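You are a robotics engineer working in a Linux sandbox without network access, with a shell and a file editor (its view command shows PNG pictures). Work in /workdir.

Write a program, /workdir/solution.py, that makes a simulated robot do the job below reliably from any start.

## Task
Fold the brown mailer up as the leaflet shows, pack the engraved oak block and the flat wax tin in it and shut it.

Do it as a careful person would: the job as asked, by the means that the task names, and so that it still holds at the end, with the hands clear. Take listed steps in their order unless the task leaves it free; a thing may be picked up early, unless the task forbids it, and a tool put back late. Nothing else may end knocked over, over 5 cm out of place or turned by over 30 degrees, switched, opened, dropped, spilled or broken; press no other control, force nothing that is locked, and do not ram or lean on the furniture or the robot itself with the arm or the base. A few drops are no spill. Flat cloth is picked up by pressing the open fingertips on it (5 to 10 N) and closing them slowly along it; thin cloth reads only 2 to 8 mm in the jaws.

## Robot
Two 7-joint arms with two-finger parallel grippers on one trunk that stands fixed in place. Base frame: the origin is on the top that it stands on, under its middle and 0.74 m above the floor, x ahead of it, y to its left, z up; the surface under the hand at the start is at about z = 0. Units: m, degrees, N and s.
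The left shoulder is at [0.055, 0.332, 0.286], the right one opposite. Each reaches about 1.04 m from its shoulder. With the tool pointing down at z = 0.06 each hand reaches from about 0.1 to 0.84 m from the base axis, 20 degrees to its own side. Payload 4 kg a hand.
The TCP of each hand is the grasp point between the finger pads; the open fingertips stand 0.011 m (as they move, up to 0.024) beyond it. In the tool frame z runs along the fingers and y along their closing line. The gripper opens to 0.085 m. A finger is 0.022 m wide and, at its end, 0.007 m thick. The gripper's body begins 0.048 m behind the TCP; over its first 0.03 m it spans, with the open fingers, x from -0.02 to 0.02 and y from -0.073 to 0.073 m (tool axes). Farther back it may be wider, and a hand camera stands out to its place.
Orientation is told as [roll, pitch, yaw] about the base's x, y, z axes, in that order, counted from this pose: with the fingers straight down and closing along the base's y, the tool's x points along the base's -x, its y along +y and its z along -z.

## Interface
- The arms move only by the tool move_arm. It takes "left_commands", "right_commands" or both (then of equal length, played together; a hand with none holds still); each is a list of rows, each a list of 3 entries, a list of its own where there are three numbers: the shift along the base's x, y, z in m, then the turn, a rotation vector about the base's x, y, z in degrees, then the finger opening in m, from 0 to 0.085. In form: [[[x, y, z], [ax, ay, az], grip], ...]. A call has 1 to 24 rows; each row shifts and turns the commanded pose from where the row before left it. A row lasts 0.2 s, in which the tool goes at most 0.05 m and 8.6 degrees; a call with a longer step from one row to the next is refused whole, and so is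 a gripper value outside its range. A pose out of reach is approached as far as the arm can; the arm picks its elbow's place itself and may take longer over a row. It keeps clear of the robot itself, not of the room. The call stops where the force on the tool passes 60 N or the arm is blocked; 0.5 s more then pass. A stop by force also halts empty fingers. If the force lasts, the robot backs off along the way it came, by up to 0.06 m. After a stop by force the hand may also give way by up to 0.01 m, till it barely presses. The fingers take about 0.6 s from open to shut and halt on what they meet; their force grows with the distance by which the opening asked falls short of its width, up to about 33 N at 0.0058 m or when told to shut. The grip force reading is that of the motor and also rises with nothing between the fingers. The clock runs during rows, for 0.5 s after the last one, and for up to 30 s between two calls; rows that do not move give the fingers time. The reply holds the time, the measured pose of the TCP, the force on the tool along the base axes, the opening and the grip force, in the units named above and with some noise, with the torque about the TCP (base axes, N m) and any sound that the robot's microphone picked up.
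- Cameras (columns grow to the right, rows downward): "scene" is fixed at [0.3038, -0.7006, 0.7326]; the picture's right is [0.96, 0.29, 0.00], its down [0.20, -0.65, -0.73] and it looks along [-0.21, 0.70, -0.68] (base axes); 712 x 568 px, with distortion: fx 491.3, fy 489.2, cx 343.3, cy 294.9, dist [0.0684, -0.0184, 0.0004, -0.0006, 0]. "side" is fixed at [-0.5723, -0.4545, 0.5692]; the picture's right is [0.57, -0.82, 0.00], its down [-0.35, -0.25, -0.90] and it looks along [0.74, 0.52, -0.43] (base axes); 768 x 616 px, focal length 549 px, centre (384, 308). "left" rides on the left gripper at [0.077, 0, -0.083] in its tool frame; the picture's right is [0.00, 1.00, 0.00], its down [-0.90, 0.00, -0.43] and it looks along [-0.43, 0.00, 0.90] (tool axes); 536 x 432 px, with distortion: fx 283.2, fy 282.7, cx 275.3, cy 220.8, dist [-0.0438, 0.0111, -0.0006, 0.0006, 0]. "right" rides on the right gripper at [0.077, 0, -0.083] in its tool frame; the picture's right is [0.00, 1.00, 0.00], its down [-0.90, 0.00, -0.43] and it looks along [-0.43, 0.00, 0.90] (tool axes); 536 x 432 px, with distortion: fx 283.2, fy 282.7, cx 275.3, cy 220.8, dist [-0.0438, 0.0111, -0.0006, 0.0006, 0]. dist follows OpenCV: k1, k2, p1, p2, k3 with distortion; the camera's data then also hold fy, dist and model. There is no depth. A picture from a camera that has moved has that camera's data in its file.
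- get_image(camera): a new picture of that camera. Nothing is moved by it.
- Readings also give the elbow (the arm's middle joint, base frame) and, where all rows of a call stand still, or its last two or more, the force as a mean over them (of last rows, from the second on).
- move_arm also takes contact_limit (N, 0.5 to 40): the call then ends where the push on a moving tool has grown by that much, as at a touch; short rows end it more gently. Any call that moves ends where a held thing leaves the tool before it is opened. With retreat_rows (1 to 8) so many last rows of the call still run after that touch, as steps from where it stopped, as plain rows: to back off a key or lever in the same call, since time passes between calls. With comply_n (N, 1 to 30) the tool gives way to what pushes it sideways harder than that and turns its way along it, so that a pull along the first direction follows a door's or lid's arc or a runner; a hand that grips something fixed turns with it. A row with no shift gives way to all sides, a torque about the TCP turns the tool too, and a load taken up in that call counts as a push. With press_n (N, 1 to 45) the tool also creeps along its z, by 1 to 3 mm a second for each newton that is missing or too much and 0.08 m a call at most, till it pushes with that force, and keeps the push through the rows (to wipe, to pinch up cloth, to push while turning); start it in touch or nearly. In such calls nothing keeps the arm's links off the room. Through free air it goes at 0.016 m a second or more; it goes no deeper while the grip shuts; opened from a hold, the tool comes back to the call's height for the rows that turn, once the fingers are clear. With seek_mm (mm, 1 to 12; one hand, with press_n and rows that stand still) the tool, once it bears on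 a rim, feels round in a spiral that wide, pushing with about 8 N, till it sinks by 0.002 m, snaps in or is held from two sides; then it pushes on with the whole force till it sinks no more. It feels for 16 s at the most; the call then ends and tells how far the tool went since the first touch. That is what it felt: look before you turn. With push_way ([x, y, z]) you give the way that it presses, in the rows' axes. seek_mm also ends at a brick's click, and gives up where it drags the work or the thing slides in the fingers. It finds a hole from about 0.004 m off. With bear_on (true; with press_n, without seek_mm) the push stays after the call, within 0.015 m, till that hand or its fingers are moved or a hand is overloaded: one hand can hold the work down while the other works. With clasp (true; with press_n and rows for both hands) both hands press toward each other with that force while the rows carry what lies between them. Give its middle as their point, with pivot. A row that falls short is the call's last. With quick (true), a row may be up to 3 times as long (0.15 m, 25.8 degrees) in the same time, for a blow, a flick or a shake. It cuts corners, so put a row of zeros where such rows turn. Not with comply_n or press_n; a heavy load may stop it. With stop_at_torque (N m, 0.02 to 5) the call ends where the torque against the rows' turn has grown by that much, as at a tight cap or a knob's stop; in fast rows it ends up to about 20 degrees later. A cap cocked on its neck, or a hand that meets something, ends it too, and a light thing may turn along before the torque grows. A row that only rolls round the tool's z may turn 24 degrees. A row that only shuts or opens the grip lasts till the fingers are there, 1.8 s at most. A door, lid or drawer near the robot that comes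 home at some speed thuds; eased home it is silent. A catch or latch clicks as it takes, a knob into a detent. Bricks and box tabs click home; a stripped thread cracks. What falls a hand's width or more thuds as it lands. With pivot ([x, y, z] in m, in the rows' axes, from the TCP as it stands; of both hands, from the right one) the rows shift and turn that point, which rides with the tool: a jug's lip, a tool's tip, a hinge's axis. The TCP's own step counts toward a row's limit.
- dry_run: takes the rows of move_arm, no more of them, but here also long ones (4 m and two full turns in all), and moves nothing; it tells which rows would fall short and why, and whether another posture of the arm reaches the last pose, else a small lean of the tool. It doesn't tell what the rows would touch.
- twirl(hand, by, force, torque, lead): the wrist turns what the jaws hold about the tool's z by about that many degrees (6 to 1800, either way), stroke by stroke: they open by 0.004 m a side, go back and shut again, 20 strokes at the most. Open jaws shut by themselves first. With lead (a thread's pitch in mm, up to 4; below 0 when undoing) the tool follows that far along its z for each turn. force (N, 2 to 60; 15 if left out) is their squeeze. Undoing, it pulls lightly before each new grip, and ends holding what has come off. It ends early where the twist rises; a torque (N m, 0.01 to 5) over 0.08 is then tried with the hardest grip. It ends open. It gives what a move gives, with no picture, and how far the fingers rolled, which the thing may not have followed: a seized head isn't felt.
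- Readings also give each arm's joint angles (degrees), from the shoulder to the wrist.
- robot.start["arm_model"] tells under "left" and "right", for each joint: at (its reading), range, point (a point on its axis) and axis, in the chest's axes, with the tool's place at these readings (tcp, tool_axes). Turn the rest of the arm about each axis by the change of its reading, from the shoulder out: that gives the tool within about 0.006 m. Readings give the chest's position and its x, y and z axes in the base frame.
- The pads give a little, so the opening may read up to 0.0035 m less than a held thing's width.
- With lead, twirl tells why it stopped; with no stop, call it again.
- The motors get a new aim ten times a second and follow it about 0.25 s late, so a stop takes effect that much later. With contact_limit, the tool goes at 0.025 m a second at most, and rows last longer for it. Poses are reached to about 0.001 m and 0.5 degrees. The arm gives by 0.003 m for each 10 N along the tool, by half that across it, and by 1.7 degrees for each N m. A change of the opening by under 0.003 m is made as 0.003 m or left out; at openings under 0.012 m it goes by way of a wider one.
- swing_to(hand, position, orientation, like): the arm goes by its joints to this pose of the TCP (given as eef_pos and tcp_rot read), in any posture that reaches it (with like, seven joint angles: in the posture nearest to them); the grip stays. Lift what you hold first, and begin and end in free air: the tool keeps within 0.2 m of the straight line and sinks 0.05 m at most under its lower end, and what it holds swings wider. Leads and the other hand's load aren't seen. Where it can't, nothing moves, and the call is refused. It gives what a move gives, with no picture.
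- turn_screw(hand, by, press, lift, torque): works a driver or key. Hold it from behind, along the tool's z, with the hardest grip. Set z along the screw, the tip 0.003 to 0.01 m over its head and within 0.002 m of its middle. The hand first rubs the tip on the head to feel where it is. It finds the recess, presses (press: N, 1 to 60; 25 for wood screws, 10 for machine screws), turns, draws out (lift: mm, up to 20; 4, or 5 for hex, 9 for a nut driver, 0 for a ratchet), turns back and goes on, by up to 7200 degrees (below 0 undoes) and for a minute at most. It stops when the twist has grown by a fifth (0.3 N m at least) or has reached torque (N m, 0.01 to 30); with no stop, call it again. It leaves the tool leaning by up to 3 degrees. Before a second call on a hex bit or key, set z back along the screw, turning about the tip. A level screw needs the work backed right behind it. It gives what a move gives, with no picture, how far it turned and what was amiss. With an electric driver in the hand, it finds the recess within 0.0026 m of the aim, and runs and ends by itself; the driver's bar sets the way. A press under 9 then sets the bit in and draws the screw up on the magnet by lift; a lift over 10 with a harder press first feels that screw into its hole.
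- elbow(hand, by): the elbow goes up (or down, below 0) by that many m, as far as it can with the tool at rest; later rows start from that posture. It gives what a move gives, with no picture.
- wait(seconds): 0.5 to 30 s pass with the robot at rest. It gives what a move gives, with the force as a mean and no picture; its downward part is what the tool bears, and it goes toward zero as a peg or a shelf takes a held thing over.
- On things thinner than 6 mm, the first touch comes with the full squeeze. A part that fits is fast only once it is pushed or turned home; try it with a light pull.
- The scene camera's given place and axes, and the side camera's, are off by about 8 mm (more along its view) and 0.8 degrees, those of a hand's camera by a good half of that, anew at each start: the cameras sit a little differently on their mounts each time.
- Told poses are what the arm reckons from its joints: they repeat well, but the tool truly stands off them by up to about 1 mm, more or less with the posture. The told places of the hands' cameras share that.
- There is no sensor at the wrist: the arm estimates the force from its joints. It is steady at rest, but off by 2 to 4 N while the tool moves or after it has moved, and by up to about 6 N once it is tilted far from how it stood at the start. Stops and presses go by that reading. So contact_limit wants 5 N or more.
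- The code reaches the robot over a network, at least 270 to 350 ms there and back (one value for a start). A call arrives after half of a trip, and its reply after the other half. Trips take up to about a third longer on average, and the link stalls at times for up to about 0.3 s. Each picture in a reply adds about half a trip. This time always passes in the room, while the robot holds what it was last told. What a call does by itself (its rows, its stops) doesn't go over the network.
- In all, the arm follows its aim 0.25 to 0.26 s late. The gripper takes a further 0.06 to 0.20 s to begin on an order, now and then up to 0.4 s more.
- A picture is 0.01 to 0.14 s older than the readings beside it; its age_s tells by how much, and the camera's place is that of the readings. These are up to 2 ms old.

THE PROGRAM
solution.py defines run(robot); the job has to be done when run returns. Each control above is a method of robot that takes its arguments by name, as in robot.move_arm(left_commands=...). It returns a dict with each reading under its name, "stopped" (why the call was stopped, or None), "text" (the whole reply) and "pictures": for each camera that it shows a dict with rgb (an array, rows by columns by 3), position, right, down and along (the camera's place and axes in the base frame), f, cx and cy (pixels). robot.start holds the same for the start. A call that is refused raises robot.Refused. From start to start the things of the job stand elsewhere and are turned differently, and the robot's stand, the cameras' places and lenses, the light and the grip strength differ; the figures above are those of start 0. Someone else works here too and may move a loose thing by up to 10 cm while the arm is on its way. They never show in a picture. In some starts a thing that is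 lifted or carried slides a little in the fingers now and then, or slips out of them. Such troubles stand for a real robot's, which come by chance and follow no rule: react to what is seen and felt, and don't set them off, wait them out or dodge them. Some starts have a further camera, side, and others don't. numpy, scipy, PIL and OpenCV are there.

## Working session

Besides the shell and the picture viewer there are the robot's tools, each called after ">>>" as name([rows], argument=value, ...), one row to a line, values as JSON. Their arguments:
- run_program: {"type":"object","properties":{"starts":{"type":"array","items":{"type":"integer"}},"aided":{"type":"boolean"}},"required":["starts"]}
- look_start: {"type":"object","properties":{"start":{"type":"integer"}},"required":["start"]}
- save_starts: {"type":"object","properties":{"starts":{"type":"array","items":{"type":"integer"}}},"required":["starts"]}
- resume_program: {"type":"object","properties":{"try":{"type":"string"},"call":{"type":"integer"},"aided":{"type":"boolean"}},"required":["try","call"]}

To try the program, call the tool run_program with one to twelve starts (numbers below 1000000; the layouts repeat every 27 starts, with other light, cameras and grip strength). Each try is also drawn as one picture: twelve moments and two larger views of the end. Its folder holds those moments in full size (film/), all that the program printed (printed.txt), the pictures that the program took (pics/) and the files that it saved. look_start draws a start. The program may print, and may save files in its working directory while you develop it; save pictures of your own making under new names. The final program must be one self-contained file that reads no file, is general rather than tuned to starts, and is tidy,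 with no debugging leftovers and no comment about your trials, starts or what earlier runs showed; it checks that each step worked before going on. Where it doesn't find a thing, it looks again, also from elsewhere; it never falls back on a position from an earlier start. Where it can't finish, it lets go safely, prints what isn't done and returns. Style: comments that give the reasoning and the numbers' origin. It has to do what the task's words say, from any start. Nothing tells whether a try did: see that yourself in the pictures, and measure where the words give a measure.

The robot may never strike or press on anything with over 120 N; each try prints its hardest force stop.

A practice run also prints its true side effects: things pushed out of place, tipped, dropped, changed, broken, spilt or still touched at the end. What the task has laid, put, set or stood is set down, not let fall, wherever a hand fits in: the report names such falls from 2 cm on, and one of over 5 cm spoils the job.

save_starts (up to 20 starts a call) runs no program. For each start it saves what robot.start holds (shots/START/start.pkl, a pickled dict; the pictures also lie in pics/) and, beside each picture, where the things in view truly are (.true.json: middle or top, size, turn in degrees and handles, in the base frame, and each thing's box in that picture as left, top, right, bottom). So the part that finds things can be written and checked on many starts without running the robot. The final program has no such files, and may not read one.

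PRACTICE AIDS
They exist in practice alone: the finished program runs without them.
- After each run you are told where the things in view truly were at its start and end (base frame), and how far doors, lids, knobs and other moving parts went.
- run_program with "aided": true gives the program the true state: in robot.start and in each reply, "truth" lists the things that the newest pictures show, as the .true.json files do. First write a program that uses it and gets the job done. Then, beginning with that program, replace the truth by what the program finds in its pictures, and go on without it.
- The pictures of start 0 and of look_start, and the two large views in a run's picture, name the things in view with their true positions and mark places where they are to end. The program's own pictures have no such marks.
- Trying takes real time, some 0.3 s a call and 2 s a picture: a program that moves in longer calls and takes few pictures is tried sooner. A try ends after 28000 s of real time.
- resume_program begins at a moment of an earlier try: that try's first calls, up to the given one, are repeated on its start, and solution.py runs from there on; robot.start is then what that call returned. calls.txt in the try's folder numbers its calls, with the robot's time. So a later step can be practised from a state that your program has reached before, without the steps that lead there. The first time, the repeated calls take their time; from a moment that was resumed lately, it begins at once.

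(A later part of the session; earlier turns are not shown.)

```bash
cd /workdir; cat final/e_job.py | sed -n 420,800p
```

```text
            raise Trouble(f'the fingers met something on their way over {what}')
        self.arms.play({hand: [(grip, 0)] for hand, grip in grips.items()})
        self.check_flap(grips, what)

    def look_at_back(self):
        """The back wall, the lid and the tuck, which the sweep may have creased a little."""
        self.look('left', choices=[[{'back': back, 'lid': slope - back, 'tuck': tuck} for tuck in (0, 15)
                                    for back in (0, 15, 30, *range(40, 96, 4)) for slope in range(24, 104, 6)]])

    def raise_back(self):
        """A push on the lid only bends the lid's own hinge. But a pinched wing fixes the lid, and
        the back wall then has to follow like a crank."""
        self.clear_bench()
        back = self.angles.get('back', 0)
        self.hold_at('right', pinch_at(BACK_LINE, 90), back_stand(back))
        if back + self.angles.get('lid', 0) < 12:
            self.lift_lid()
            self.sweep_lid()
        elif back + self.angles['lid'] < 40:
            self.arms.travel('left', self.box @ pose(325, BACK_LINE, 240), 0)
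            self.sweep_lid()
        slope = back + self.angles['lid']
        if slope < 40:
            raise Trouble('the lid did not come up')
        self.pinch_flap({'left': self.box @ crank_grip(back, slope)}, 130, 'the wing')
        self.angles['back'], self.loose = 45, ['front', 'back', 'lid']
        if back < 20:
            # At small angles the pull would tip the base up rather than fold the crease. So for the
            # first 60 degrees the holder spreads its fingers and bears on the base with the inner one.
            spread = self.grip.shifted(36, 0, 0).at_height(CARD - shortfall(80) - 6)
            self.work('right', [(self.grip, 30), (spread.at_height(self.grip.p[2]), 80)], step=15)
            self.work('right', [spread], step=5)
            self.work('left', [crank_grip(angle, slope) for angle in (*np.linspace(back, 60, 7)[1:], 48, 38, 30)], step=10)
            self.work('right', [spread.at_height(self.grip.p[2]), (self.grip, 30)], step=15)
            self.arms.grip('right', 0)
            self.check_pinch()
            back = 30
        # The holder shifts the mailer as the lid comes up, so that the other hand stays within reach.
        angles = np.linspace(back, 143, 10)[1:]
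        self.arms.play({'left': [back_stand(angle) @ crank_grip(angle, np.interp(angle, (back, 120), (slope, 90)))
                                 for angle in angles],
                        'right': [back_stand(angle) @ self.grip for angle in angles]}, step=12)
        self.box = FOLD_STAND
        self.arms.wait(3)
        self.work('left', [crank_grip(*fold) for fold in ((128, 90), (112, 90), (96, 88), (82, 82))], step=15)
        self.arms.grip('left', 40)
        self.arms.move('left', self.arms.at['left'].backed(125))
        self.angles.update(back=72, lid=0)
        self.rest('left')
        self.look_at_back()
        if self.angles['back'] < 50:
            raise Trouble('the back wall did not stay up')

    def crease_back(self):
        """The lid's weight pulls the back wall out by 10 degrees, so it is folded as far as it goes.

        The leaning hand pushes on the wall itself. The lid meets the holder and is bent back, out of
        the way of the next steps; the ears meet the flat side panels and are bent back too."""
        self.hold_at('right', pinch_at(BACK_LINE, 90), BACK_STAND)
        self.look('left', expect=20)
        u, _, z = folded(self.angles)['tuck']((TUCK_HINGE + 62, 0, 0))
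        # The hand leans more than the lid does, or the tuck's edge would catch on the wrist.
        inward = [pose(u, BACK_LINE, z, lean, 0, 0) for u, z, lean in (
            (u + 75, z + 30, 5), (u + 70, z - 60, 14), (u / 2 + 110, z / 2 - 45, 30), (135, 36, 42))]
        arc = [behind('back', {'back': angle}, (HALF_DEPTH + 56, BACK_LINE),
                      aim(np.interp(angle, (70, 110), (42, 35)), 0, 0)) for angle in (*range(63, 164, 10), 169, 175)]
        self.arms.travel('left', self.box @ inward[0], 0)
        self.work('left', inward[1:], step=25)
        # The ears give way only slowly, so the last degrees are taken with pauses.
        for keys in (arc[:-2], arc[-2:-1], arc[-1:]):
            self.work('left', keys, step=10)
            self.arms.wait(3)
        self.work('right', [Frame(aim(8, 0, 90), self.grip.p)])
        self.arms.wait(7)
        self.work('right', [self.grip])
        self.work('left', arc[-2:2:-1] + [pose(u, BACK_LINE, z, lean, 0, 0) for u, z, lean in (
            (120, 45, 36), (170, 45, 33), (235, 35, 20), (280, 45, 5), (285, 150, 0))], step=20)
        self.angles.update({'back': 84, 'lid': -42, 'left back ear': -38, 'right back ear': -38})
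        self.rest('left')
        self.look_at_back()
        if self.angles['back'] < 65 or self.angles['lid'] > -10:
            raise Trouble('the back wall was not folded all the way')

    def side_look(self, hand, *choices):
        self.approach(hand, pose(-12, 135, 185, 0, 0, 90), SIDE[hand], choices)

    def hold_for(self, hand, x, y):
        """The other hand takes the front wall, well away from the side where this one is to work."""
        side = SIDE[hand]
        self.hold_at(OTHER[hand], pinch_at(-45, -90).on_side(side), side_stand(side, x, y))

    def fold_ears(self, hand):
        arms, side = self.arms, SIDE[hand]
        self.hold_for(hand, 205, 54)
        self.side_look(hand)
        arms.grip(hand, 0)
        start = eased(hand, self.box @ FRONT_EAR[0].on_side(side))
        arms.swing(hand, start.at_height(90))
        if not arms.move(hand, start, contact_limit=12):
            raise Trouble('the fingers met something on their way behind the front ear')
        self.work(hand, FRONT_EAR[1:], side, step=15)
        arms.wait(4)
        self.work(hand, FRONT_EAR[-2:3:-1] + [pose(-15, 135, 32, 0, 0, 30), pose(-10, 140, 100, 0, 0, 30)], side, step=20)
        for part, step in ((BACK_EAR[:4], 25), (BACK_EAR[4:], 15)):
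            stands = [side_stand(side, *at) for at, _ in part]
            arms.play({hand: [eased(hand, stand @ key.on_side(side)) for stand, (_, key) in zip(stands, part)],
                       self.holder: [stand @ self.grip for stand in stands]}, step)
            self.box = stands[-1]
        arms.wait(4)
        away = [BACK_EAR[-2][1], BACK_EAR[-3][1], pose(0, 140, 40, 5, 15, 125), pose(-10, 150, 130, 5, 10, 100)]
        arms.move(hand, *[eased(hand, key) for key in placed(self.box, away, side)], step=20)
        self.check_pinch()
        ears = (f'{hand} front ear', f'{hand} back ear')
        self.angles.update(dict.fromkeys(ears, 85))
        self.side_look(hand, *[angles_of(ear, (85, 5, -20, -45)) for ear in ears])
        if min(self.angles[ear] for ear in ears) < 85:
            raise Trouble('an ear did not stay in')

    def lift_side(self, hand):
        """The holder tips the mailer up, so that the fingers get under the side panel."""
        arms, side = self.arms, SIDE[hand]
        arms.grip(hand, 0)
        outside = pose(-8, 280, 12, 20, 32, 80)
        arms.swing(hand, self.box @ outside.at_height(110).on_side(side))
        self.work(hand, [outside], side)
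        held = arms.at[self.holder]
        arms.move(self.holder, held.shifted(6, 0, 38), step=10)
        self.work(hand, [outside.shifted(0, -10, -3), outside.shifted(0, -37, -3)], side, step=10)
        arms.play({self.holder: [held], hand: placed(self.box, SIDE_WALL[:1], side)}, step=10)
        self.work(hand, SIDE_WALL[1:6], side, step=13)

    def seat_wall(self, hand):
        """A firm pinch brings the tabs over their slots, and 8 mm of the arm's give make the 25 N that
        click them in. Then the pads relax, and the leaning hand drives the wall home with the edge of
        its palm, which meets the wall's top with the fingertips 15 mm up."""
        arms, side = self.arms, SIDE[hand]
        arms.clicks = 0
        for shift in (0, 2, -2):
            astride = pose(30, 100 + shift, 21, -28, 0, 0)
            self.work(hand, [(astride.shifted(0, -3, 0), 18)], side, step=8)
            self.work(hand, [(astride, 0)], side)
            self.work(hand, [astride.at_height(13)], side, step=2)
            arms.grip(hand, 9)
            self.work(hand, [astride.at_height(1)], side, step=2)
            arms.wait(2)
            if arms.clicks:
                break
        self.work(hand, [(astride.at_height(28), 40)], side, step=5)
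        self.work(hand, [pose(10, 101, 90, -10, 0, 0), pose(0, 98, 130, 0, 0, 0)], side)

    def roll_wall(self, hand):
        side, creases = SIDE[hand], [f'{hand} {name}' for name in ('outer', 'top', 'inner')]
        stages = [dict(zip(creases, angles)) for angles in ROLL_STAGES]
        self.doubts = [stages]
        self.hold_for(hand, 232, 66)
        self.side_look(hand)
        stage = ROLL_STAGES.index(tuple(self.angles.get(name, 0) for name in creases))
        if stage < 4:
            self.lift_side(hand)
        else:
            self.arms.swing(hand, self.box @ SPRUNG_WALL[0][0].on_side(side))
            self.work(hand, SPRUNG_WALL[1:], side, step=13)
        self.angles.update(stages[-2])
        # The fingers begin up to 0.6 s after the arm, so each key gets a call of its own.
        for key in SIDE_WALL[6 + (stage >= 4):]:
            self.work(hand, [key], side, step=8)
        # The outer pad stays on the outer wall while the inner one draws the inner wall to it.
        self.work(hand, [(pose(0, 106 - opening / 2, 16, 0, 0, 0), opening) for opening in (30, 24)], side)
        self.seat_wall(hand)
        if not self.arms.clicks and stage < 6:
            raise Trouble('its tabs did not click home')
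        self.angles.update({**stages[-1], f'{hand} front ear': 90, f'{hand} back ear': 90, 'front': 90, 'back': 88})
        self.loose = ['lid']

    def hold_by_the_right(self):
        """A shallow pinch, over what is packed, leaning out of the other hand's way."""
        self.hold_at('right', pinch_at(-55, 90, z=35, lean_v=-10), TUCK_STAND)

    def stand_lid(self, radius):
        """Pushes the lid 14 degrees past upright, from behind its far end; it springs back to upright."""
        self.hold_by_the_right()
        self.rest('left')
        self.look('left')
        now = vec(self.angles['back'], min(self.angles['lid'] - 6, -10))
        keys = [pose(*folded({'back': back, 'lid': lid})['lid']((LID_HINGE + radius, 60, 0)) + (11, 0, -22))
                for back, lid in np.linspace(now, (90, 16), 8)]
        self.arms.travel('left', self.box @ keys[0].shifted(8, 0, 0).at_height(280), 0)
        self.work('left', [keys[0].shifted(8, 0, 0)] + keys, step=15)
        self.arms.wait(3)
        clear = keys[-1].shifted(radius / 3, 0, 0)
        self.work('left', [clear, clear.shifted(10, 0, 60)], step=20)
        self.rest('left')
        self.angles.update(back=88, lid=0)
        self.look('left', choices=[angles_of('lid', range(-50, 20, 3))])
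        if self.angles['lid'] < -15:
            raise Trouble('the lid did not stay upright')

    def crease_wings(self):
        """Both at once, so that their pulls cancel and the box needs no holder."""
        self.leave_at(BOX_STAND)
        self.rest()
        self.look()
        # The open fingers take in 30 degrees to either side, so a second go suits flat and creased wings.
        lid, start = self.angles['lid'], 30 * any(wing in self.angles for wing in WINGS)
        self.pinch_flap({hand: self.box @ wing_grip(lid, start).on_side(side) for hand, side in SIDE.items()},
                        125, 'a wing')
        self.angles.update(dict.fromkeys(WINGS, 60))
        self.both([wing_grip(lid * (1 - wing / 105), wing) for wing in range(start + 15, 106, 15)])
        self.arms.wait(3)
        self.check_flap(SIDE, 'a wing')
        self.both([wing_grip(0, wing) for wing in (90, 75, 62)])
        self.both([(wing_grip(0, 62), 30)])
        self.both([wing_grip(0, 62).backed(125)])
        self.rest()
        self.angles['lid'] = 0
        self.look(choices=[angles_of(wing, range(0, 90, 10)) for wing in WINGS])
        if min(self.angles[wing] for wing in WINGS) < 40:
            raise Trouble('a wing did not keep its crease')

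    def crease_tuck(self):
        """The lid is drawn back as the tuck is rolled forward, so that the hand stays nearly upright."""
        self.hold_by_the_right()
        self.rest('left')
        self.look('left', expect=20)
        self.pinch_flap({'left': self.box @ tuck_grip(self.angles['lid'], min(20, self.angles['tuck']))}, 75, 'the tuck')
        self.angles['tuck'] = 50
        self.work('left', [tuck_grip(*key) for key in ((-20, 20), (-40, 40), (-58, 58), (-62, 75), (-62, 92), (-62, 108))],
                  step=15)
        self.arms.wait(3)
        self.check_flap(['left'], 'the tuck')
        self.work('left', [tuck_grip(-50, 86), tuck_grip(-36, 63)])
        self.arms.grip('left', 40)
        self.work('left', [tuck_grip(-36, 63).backed(55)])
        self.rest('left')
        self.angles['lid'] = -15
        self.look('left', choices=[angles_of('tuck', range(0, 90, 5))])
        if self.angles['tuck'] < 25:
            raise Trouble('the tuck did not keep its crease')

    def look_at_lid(self):
        """From 30 degrees on the wings reach down inside the side walls; above that they spring out."""
        self.rest()
        self.look(choices=[[{'lid': lid, 'tuck': tuck, **dict.fromkeys(WINGS, 88 if lid >= 30 else 60)}
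                            for lid in range(90, -21, -3) for tuck in (90, 70, 50)]])

    def lower_lid(self):
        """Each hand holds a wing square to the lid and brings it down inside the side wall. There
        the wings' friction keeps the lid about half shut, if it is let back slowly."""
        self.leave_at(BOX_STAND)
        self.look_at_lid()
        lid = np.clip(self.angles['lid'] - 3, -6, 15)
        start, opening = corner_hold(lid, 60, 8, 26, 84)
        for hand, side in SIDE.items():
            self.arms.travel(hand, self.box @ start.shifted(8, 55, 55).on_side(side), 85)
        self.look(expect=20)
        self.both([(start.shifted(*by), opening) for by in ((8, 55, 55), (4, 28, 10), (2, 4, 0))], step=15)
        self.both([corner_hold(*key) for key in (
            (lid + 3, 80, 8, 26, 84), (lid + 3, 99, 8, 26, 84), (20, 99, 8, 24, 84), (30, 99, 10, 23, 85),
            (40, 99, 12, 22, 86), (50, 99, 14, 22, 87), (65, 97, 17, 22, 91))], step=8)
        self.arms.wait(3)
        self.both([corner_hold(65, 84, 17, 22, 91)], step=8)
        self.both([corner_hold(lid, 84, 15, 22, 91) for lid in range(58, 29, -7)], step=3)
        last = corner_hold(30, 84, 15, 22, 91)[0]
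        self.both([last.shifted(15, 60, 15), last.shifted(15, 80, 60)], step=20)
        self.box = self.box @ flat(-9, 0)   # the push on the lid slides the box
        self.angles.update({'lid': 42, **dict.fromkeys(WINGS, 88)})
        self.look_at_lid()
        if self.angles['lid'] < 33:
            raise Trouble('the wings did not stay inside the walls')

    def tuck_in(self):
        """One hand backs the box. The other bends the tuck under and leads it behind the front wall."""
        if self.angles['lid'] < 33:
            self.lower_lid()
        # A jolt would let the lid slip up, so the box is not touched till a pad is over the lid.
        self.approach('left', pose(108, 20, 140, 12, 0, 0))
        self.work('left', [(pose(92, 20, 45, 15, 0, 0), 80), pose(80, 20, 40, 15, 0, 0)], step=15)
        first, opening = nose_hold(min(45, self.angles['lid'] - 3), 62, 46, 94, 4)
        self.arms.travel('right', self.box @ first.shifted(0, 0, 50), opening)
        self.work('right', [first, nose_hold(45, 70, 48, 92, 4)], step=10)
        self.work('left', [pose(69, 20, 40, 15, 0, 0)], step=3)
        keys = [nose_hold(*key) for key in (
            (46, 80, 48, 92, 4), (47, 92, 48, 90, 4), (48, 105, 47, 84, 3), (49, 118, 46, 80),
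            (58, 118, 40, 78), (64, 114, 34, 78), (70, 108, 26, 80), (75, 104, 17, 84))]
        self.work('right', keys, step=10)
        last, opening = keys[-1]
        self.work('right', [(last.shifted(*(-8 * last.R[:, 1])), opening + 16)])
        self.work('right', [last.shifted(-12, 0, 30)], step=5)
        over = pose(-30, 0, 150, -10, 0, 90)
        self.work('right', [over])
        self.arms.grip('right', 0)
        self.work('right', [over.at_height(69)], step=12)
        self.arms.wait(4)
        self.work('right', [over])
        self.work('left', [pose(95, 20, 150, 15, 0, 0)])
        self.angles.update(lid=90, tuck=90)
        self.look_at_lid()
        if self.angles['lid'] < 83 or self.angles['tuck'] < 70:
            raise Trouble('the lid did not stay shut')

    # ------------------------------------------------------------ the whole

    def back_off(self):
        """Opens the fingers, draws them back the way they point, and lifts the hands clear.

        One hand may be in the other's way, so each has two goes."""
        self.holder = None
        for hand in SIDE:
            if self.arms.at[hand].p[2] < LANE - 40:
                with contextlib.suppress(Trouble):
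                    if 1.2 < self.arms.width(hand) < 20:
                        self.arms.grip(hand, 35)
                    self.arms.move(hand, self.arms.at[hand].backed(90), step=20, contact_limit=25)
        for hand in (*SIDE, *SIDE):
            with contextlib.suppress(Trouble):
                self.rest(hand)

    def take_stock(self):
        """After trouble the loose panels may have any angle, and the mailer may be out of view."""
        choices = self.doubts + [angles_of(name, range(-48 * (name == 'lid'), 97, 6)) for name in self.loose]
        try:
            self.look(choices=choices)
        except Trouble:
            views = self.survey(LOOKOUTS)
            self.rest()
            self.look(choices=choices, views=views)

    def steps(self):
        return [('find the mailer, the block and the tin', self.find_things),
                ('move the block and the tin out of the way', self.clear_bench),
                ('raise the front wall', self.raise_front),
                ('raise the back wall', self.raise_back),
                ('crease the back wall', self.crease_back),
                ('fold in the left ears', lambda: self.fold_ears('left')),
                ('fold in the right ears', lambda: self.fold_ears('right')),
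                ('roll the right wall over', lambda: self.roll_wall('right')),
                ('roll the left wall over', lambda: self.roll_wall('left')),
                ('pack the block', lambda: self.pack('block')),
                ('pack the tin', lambda: self.pack('tin')),
                ('stand the lid upright', lambda: self.stand_lid(LID + 63)),
                ('crease the wings', self.crease_wings),
                ('crease the tuck', self.crease_tuck),
                ('stand the lid upright again', lambda: self.stand_lid(LID)),
                ('lower the lid with its wings inside', self.lower_lid),
                ('tuck the lid in', self.tuck_in)]

    def attempt(self, what, step):
        """Tries a step up to six times, with a fresh look after each trouble."""
        self.doubts = []
        for self.troubles in range(6):
            try:
                if self.troubles and self.box:
                    self.take_stock()
                step()
                return True
            except Trouble as trouble:
                print(f'Trying to {what}: {trouble}.')
            self.back_off()
        return False


def run(robot):
    job = Job(robot)
    steps = job.steps()
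    for index, (what, step) in enumerate(steps):
        if not job.attempt(what, step):
            print('Not done: ' + '; '.join(what for what, _ in steps[index:]) + '.')
            return
    print('The mailer is folded, packed and shut.')
```

```bash
cd /workdir; cat final/a_geo.py final/b_arms.py
```

```text
"""Folds a die-cut mailer, packs an oak block and a wax tin in it and shuts it.

Lengths are in mm and angles in degrees. A hand's pose is that of the tip of its shut fingers.
Poses on the mailer are given in its own frame: the origin under the middle of its base, u from
the front wall toward the lid, v to the left, z up.

Creased card springs back to about 0.56 of the angle at which it was held, so every flap is folded
well past its place and held there for some seconds. The blank weighs next to nothing, so one hand
holds it while the other folds.
"""
import contextlib
import itertools
import re

import cv2
import numpy as np
from scipy import ndimage, optimize
from scipy.spatial.transform import Rotation


class Trouble(Exception):
    """A step did not go as planned."""


# ---------------------------------------------------------------- geometry

def sind(angle):
    return np.sin(np.radians(angle))


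def cosd(angle):
    return np.cos(np.radians(angle))


def vec(*parts):
    return np.array(parts, float)


def unit(v):
    return np.asarray(v, float) / np.linalg.norm(v)


def bearing(v):
    return np.degrees(np.arctan2(v[1], v[0]))


def wrap(angle):
    return (angle + 180) % 360 - 180


def turn(rotvec):
    return Rotation.from_rotvec(np.array(rotvec, float), degrees=True).as_matrix()


def turn_of(matrix):
    return Rotation.from_matrix(matrix).as_rotvec(degrees=True)


def axes(z, x):
    """The rotation with this z axis and its x axis as near to `x` as can be."""
    z = unit(z)
    x = unit(np.asarray(x, float) - z * np.dot(x, z))
    return np.array([x, np.cross(z, x), z]).T


class Frame:
    """A rotation R and a place p. Calling it maps points out of the frame."""

    def __init__(self, R=np.eye(3), p=(0, 0, 0)):
        self.R, self.p = R, np.array(p, float)

    def __call__(self, points):
        return np.asarray(points, float) @ self.R.T + self.p

    def __matmul__(self, other):
        return Frame(self.R @ other.R, self(other.p))

    def inverse(self):
        return Frame(self.R.T, -self.p @ self.R)

    def shifted(self, *by):
        return Frame(self.R, self.p + by)

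    def backed(self, by):
        """Drawn back along the fingers."""
        return Frame(self.R, self.p - by * self.R[:, 2])

    def at_height(self, z):
        return Frame(self.R, (*self.p[:2], z))

    def on_side(self, side):
        """A hand pose written for the left side (1), mirrored for the right (-1)."""
        mirror = np.diag([1., side, 1.])
        return Frame(mirror @ self.R @ mirror, mirror @ self.p)

    @property
    def yaw(self):
        return bearing(self.R[:, 0])


def flat(x, y, yaw=0):
    """The frame of a thing that lies on the table."""
    return Frame(turn([0, 0, yaw]), (x, y, 0))


def aim(lean_u=0, lean_v=0, camera=180):
    """Tool axes: the wrist leans toward +u and +v, the camera stands out toward that bearing."""
    z = -unit([np.tan(np.radians(lean_u)), np.tan(np.radians(lean_v)), 1])
    x = vec(cosd(camera), sind(camera), 0)
    x[2] = -(x @ z) / z[2]
    return axes(z, x)


def pose(u, v, z, *attitude):
    return Frame(aim(*attitude), (u, v, z))


# ---------------------------------------------------------------- the things

CARD = 3.0
HALF_DEPTH = 61.4    # from the middle of the base to the front and back creases
WALL = 67.0          # height of a wall, crease to edge
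LID = 119.5          # lid, from its hinge to the tuck's crease
LID_HINGE = HALF_DEPTH + WALL
TUCK_HINGE = LID_HINGE + LID
BLOCK = (100., 52., 19.)
TIN = (55., 55., 20.)


def die_cut():
    """The blank as measured in pictures of it.

    For each panel: its parent, a point on its crease, the way it runs from there, its outline."""
    panels = {
        'base': (None, None, None, [(-61.4, -103.2), (61.4, -103.2), (61.4, 103.2), (-61.4, 103.2)]),
        'front': ('base', (-61.4, 0), (-1, 0), [(-61.4, -100), (-61.4, 100), (-128.5, 100), (-128.5, 11),
                                                (-121, 8), (-117.5, 0), (-121, -8), (-128.5, -11),
                                                (-128.5, -100)]),
        'back': ('base', (61.4, 0), (1, 0), [(61.4, -100), (128.5, -100), (128.5, 100), (61.4, 100)]),
        'lid': ('back', (128.5, 0), (1, 0), [(128.5, -92), (248, -92), (248, 92), (128.5, 92)]),
        'tuck': ('lid', (248, 0), (1, 0), [(248, -88), (291, -88), (305, -82), (311, -68), (311, 68),
                                           (305, 82), (291, 88), (248, 88)])}
    left = (('front ear', 'front', [(-65, 100), (-65, 158.5), (-111, 158.5), (-126, 132), (-127, 100)]),
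            ('back ear', 'back', [(65, 100), (127, 100), (126, 132), (111, 158.5), (65, 158.5)]),
            ('outer', 'base', [(-63, 103.2), (63, 103.2), (63, 170.2), (-63, 170.2)]),
            ('top', '{} outer', [(-60, 170.2), (60, 170.2), (60, 177), (-60, 177)]),
            ('inner', '{} top', [(-59, 177), (59, 177), (56, 243.5), (-56, 243.5)]),
            ('wing', 'lid', [(131, 92), (243, 92), (223, 151), (185, 151), (171, 144), (155, 132), (141, 116),
                             (131, 96)]))
    for (hand, side), (name, parent, outline) in itertools.product(SIDE.items(), left):
        panels[f'{hand} {name}'] = (parent.format(hand), (0, side * outline[0][1]), (0, side),
                                    [(u, side * v) for u, v in outline])
    return panels


SIDE = {'left': 1, 'right': -1}
OTHER = {'left': 'right', 'right': 'left'}
PANELS = die_cut()
WINGS = ('left wing', 'right wing')


def folded(angles):
    """For each panel, the frame that takes its flat coordinates to where these folds put them."""
    frames = {'base': Frame()}
    for name, (parent, crease, way, _) in PANELS.items():
        if parent:
            R = turn(vec(way[1], -way[0], 0) * angles.get(name, 0))
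            crease = vec(*crease, CARD / 2)
            frames[name] = frames[parent] @ Frame(R, crease - R @ crease)
    return frames


# ---------------------------------------------------------------- the arms

TIP = 24.            # the shut fingertips stand this far beyond the TCP
WRIST = 334.         # and this far from the wrist's centre (arm_model)
UPPER_ARM, FOREARM = 421., 314.
SHOULDER = vec(60, 330, 286)   # the left one
PAD = (11., 7.)      # a fingertip's half width and its thickness
DOWN = np.diag([-1., 1., -1.])
LANE = 310.          # travelling height: over the upright lid (251) and the leaflet (265)
NEAR, FAR = 256., 705.   # the elbow's stops keep the wrist between 254 and 735 from the shoulder
JOINT_LIMITS = vec(165, 120, 170, 170, 150, 112, 171)   # a few degrees inside the joints' ranges


def shortfall(opening):
    """How far open fingertips end short of shut ones: each swings on a 57.5 mm link."""
    return 57.5 - np.sqrt(57.5 ** 2 - (opening / 2 - 5.6) ** 2)


def from_shoulder(hand, tip):
    """The wrist as seen from the shoulder, mirrored to the left arm."""
    return tip.on_side(SIDE[hand]).backed(WRIST).p - SHOULDER


def posture(hand, tip):
    """Joint angles that reach a pose with the elbow on top."""
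    wrist = from_shoulder(hand, tip)
    span = np.clip(np.linalg.norm(wrist), 200, UPPER_ARM + FOREARM - 1)

    def corner(a, b, opposite):
        return np.degrees(np.arccos((a * a + b * b - opposite ** 2) / (2 * a * b)))

    elbow = 180 - corner(UPPER_ARM, FOREARM, span)
    lift = bearing((wrist[2], np.hypot(*wrist[:2]))) - corner(UPPER_ARM, span, FOREARM)
    forearm = turn([0, 0, bearing(wrist)]) @ turn([0, lift + elbow, 0])
    R = forearm.T @ tip.on_side(SIDE[hand]).R
    roll, bend, spin = Rotation.from_matrix(R).as_euler('ZYZ', degrees=True)
    if abs(roll) > 135:
        roll, bend, spin = wrap(roll + 180), -bend, spin + 180
    return vec(-bearing(wrist), lift, 0, elbow, roll, bend, wrap(spin - 180))


def beads(start, end, radius):
    """A rod as a row of balls (x, y, z, radius)."""
    count = 2 + int(np.linalg.norm(np.subtract(end, start)) / (0.8 * radius))
    return np.c_[np.linspace(start, end, count), np.full(count, radius)]


# The camera mast with its foot and bracket, and the columns under the two shoulders.
COLUMNS = {hand: beads((60, 330 * side, 15), (60, 330 * side, 290), 49) for hand, side in SIDE.items()}
TRUNK = np.vstack([[(0, 0, 12, 56)], beads((0, 0, 110), (-110, 0, 735), 22), *COLUMNS.values(),
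                   beads((-90, 10, 102), (52, 10, 102), 21), beads((-90, -10, 102), (52, -10, 102), 21)])
ARM_GAP = 28.   # the robot keeps one arm about this far from the other
# Behind the fingers: palm, camera, its bracket and the wrist, in the tip's frame.
PALM = np.vstack([[(0, 20, -112, 31), (0, -20, -112, 31), (55, 0, -123, 26), (78, 0, -123, 26), (-35, 0, -130, 25),
                   (57, 22, -177, 28), (57, -22, -177, 28)], beads((0, 0, -175), (0, 0, -WRIST), 47)])


def hand_balls(tip, opening):
    half, short = opening / 2, shortfall(opening)
    finger = np.array([(0, half + 4, -short - 11, 11), (0, half + 7, -short - 30, 12),
                       (0, half + 10, -short - 50, 16), (0, 0.7 * half + 27, -short - 70, 16),
                       (0, 0.3 * half + 46, -92, 16)])
    balls = np.vstack([finger, finger * (1, -1, 1, 1), PALM])
    return np.c_[tip(balls[:, :3]), balls[:, 3]]


def gap(balls, others):
    """The least distance between two sets of balls."""
    apart = np.linalg.norm(balls[:, None, :3] - others[:, :3], axis=2)
    return (apart - balls[:, 3:] - others[:, 3]).min()


def arm_balls(hand, tip, opening=0):
    """The hand and the forearm as they will stand at a pose."""
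    heading, lift = posture(hand, tip)[:2]
    elbow = SHOULDER + UPPER_ARM * vec(sind(lift) * cosd(heading), -sind(lift) * sind(heading), cosd(lift))
    return np.vstack([hand_balls(tip, opening), beads(tip.backed(WRIST).p, elbow * (1, SIDE[hand], 1), 46)])


def feasible(hand, tip, opening=0, obstacles=TRUNK):
    if not NEAR <= np.linalg.norm(from_shoulder(hand, tip)) <= FAR or (abs(posture(hand, tip)) > JOINT_LIMITS).any():
        return False
    balls = arm_balls(hand, tip, opening)
    return gap(balls, obstacles) > 5 and gap(balls, COLUMNS[OTHER[hand]]) > ARM_GAP


def eased(hand, tip):
    """The pose, leant away from the shoulder about the fingertips as far as the elbow needs."""
    while np.linalg.norm(wrist := from_shoulder(hand, tip)) < NEAR + 4:
        outward = unit(wrist[:2]) * (1, SIDE[hand])
        tip = Frame(turn([-outward[1], outward[0], 0]) @ tip.R, tip.p)
    return tip


class Arms:
    """Moves the hands to absolute poses. `at` and `opening` hold what they were last told."""

    def __init__(self, robot):
        self.robot, self.reply = robot, robot.start
        self.at = {hand: self.measured(hand) for hand in SIDE}
        self.opening = {hand: min(85, self.width(hand)) for hand in SIDE}
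        self.clicks = 0

    def measured(self, hand):
        R = Rotation.from_euler('xyz', self.reply[f'{hand}_tcp_rot'], degrees=True).as_matrix() @ DOWN
        return Frame(R, vec(*self.reply[f'{hand}_eef_pos']) * 1000).backed(-TIP)

    def width(self, hand):
        return self.reply[f'{hand}_grip_width'] * 1000

    def force(self, hand):
        return vec(*self.reply[f'{hand}_force'])

    def balls(self, hand):
        """The arm and the hand where they are now."""
        tip, elbow = self.at[hand], vec(*self.reply[f'{hand}_elbow']) * 1000
        return np.vstack([hand_balls(tip, self.opening[hand]), beads(tip.backed(WRIST).p, elbow, 46),
                          beads(elbow, SHOULDER * (1, SIDE[hand], 1), 50)])

    def call(self, control, **arguments):
        try:
            self.reply = getattr(self.robot, control)(**arguments)
        except self.robot.Refused as refusal:
            raise Trouble(f'{control} was refused: {refusal}')
        self.clicks += sum(line.count('click') for line in self.reply['text'].split('\n')
                           if line.startswith('heard'))

    def wait(self, seconds):
        self.call('wait', seconds=seconds)

    def rows_through(self, plan, step):
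        """Cuts each hand's way through its keys into as many rows as the slowest hand needs."""
        rows = {hand: [(self.at[hand], self.opening[hand])] for hand in plan}
        for keys in zip(*plan.values()):
            legs = {}
            for hand, key in zip(plan, keys):
                start, opening = rows[hand][-1]
                goal, wanted = key if isinstance(key, tuple) else (key, opening)
                legs[hand] = start, opening, turn_of(goal.R @ start.R.T), goal.p - start.p, wanted - opening
            count = 1 + int(max(max(np.linalg.norm(spin) / 8, np.linalg.norm(shift) / step)
                                for _, _, spin, shift, _ in legs.values()) - 1e-6)
            for hand, (start, opening, spin, shift, widen) in legs.items():
                rows[hand] += [(Frame(turn(spin * t) @ start.R, start.p + shift * t), opening + widen * t)
                               for t in np.arange(1, count + 1) / count]
        return {hand: way[1:] for hand, way in rows.items()}

    def play(self, plan, step=35, **options):
        """Takes the hands through their keys, each a pose or (pose, opening), `step` mm a row.

        Returns False if a touch that was asked for (contact_limit) ended the move."""
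        rows = self.rows_through(plan, step)
        done, total = 0, len(next(iter(rows.values())))
        while done < total:
            commands = {}
            for hand, way in rows.items():
                tcps = [self.at[hand].backed(TIP)] + [tip.backed(TIP) for tip, _ in way[done:done + 24]]
                commands[f'{hand}_commands'] = [
                    [list((b.p - a.p) / 1000), list(turn_of(b.R @ a.R.T)), float(np.clip(opening, 0, 85)) / 1000]
                    for a, b, (_, opening) in zip(tcps, tcps[1:], way[done:])]
            self.call('move_arm', **commands, **options)
            stopped = self.reply['stopped'] or ('out of reach' if 'out of reach' in self.reply['text'] else '')
            row = re.search(r'row (\d+)', stopped)
            done = min(total, done + (int(row[1]) if row else 24))
            for hand, way in rows.items():
                self.at[hand], self.opening[hand] = way[done - 1]
            if not stopped:
                continue
            # A stop ends the push of both hands, also of one that was holding still.
            self.at = {hand: self.measured(hand) for hand in SIDE}
            if 'left the tool' in stopped:
                # A flap that springs off the fingers is reported like this too, so the move goes
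                # on. Whoever carries something checks the fingers' width.
                rest = {hand: way[min(done, total - 1):] for hand, way in rows.items()}
                return self.play(rest, step, **options)
            if 'contact_limit' in options:
                return False
            raise Trouble(stopped)
        return True

    def move(self, hand, *keys, **options):
        return self.play({hand: keys}, **options)

    def grip(self, hand, opening):
        self.move(hand, (self.at[hand], opening))

    def swing(self, hand, tip):
        """Goes by the joints, since rows let the shoulder's joints drift toward their stops.

        Where the robot finds no such way, as right beside its other arm, it goes straight."""
        try:
            self.call('swing_to', hand=hand, position=list(tip.backed(TIP).p / 1000), like=list(posture(hand, tip)),
                      orientation=list(Rotation.from_matrix(tip.R @ DOWN).as_euler('xyz', degrees=True)))
        except Trouble:
            self.move(hand, tip)
            return
        self.at[hand] = self.measured(hand) if self.reply['stopped'] else tip
        if self.reply['stopped']:
            raise Trouble(self.reply['stopped'])

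    def travel(self, hand, goal, opening):
        """Up, over and down to a pose in free air. Up there the hand hangs straight, within reach."""
        def over(tip):
            outward = tip.p[:2] - SHOULDER[:2] * (1, SIDE[hand])
            excess = max(0, np.linalg.norm(outward) - 590)
            options = [pose(*(tip.p[:2] - excess * unit(outward)), LANE, 0, 0, tip.yaw + by) for by in (0, 15, -15)]
            return min(options, key=lambda option: max(160, abs(posture(hand, option)[6] - posture(hand, tip)[6]),
                                                       abs(posture(hand, option)[6])))

        if self.at[hand].p[2] < LANE - 40:
            self.swing(hand, over(self.at[hand]))
        if abs(opening - self.opening[hand]) > 1:
            self.grip(hand, opening)
        if goal.p[2] < LANE - 40:
            self.swing(hand, over(goal))
        self.swing(hand, goal)

    def lower(self, hand, by):
        """Goes down by so much, or till it touches something. Returns whether it did."""
        return not self.move(hand, self.at[hand].shifted(0, 0, -by), step=5, contact_limit=7)
```

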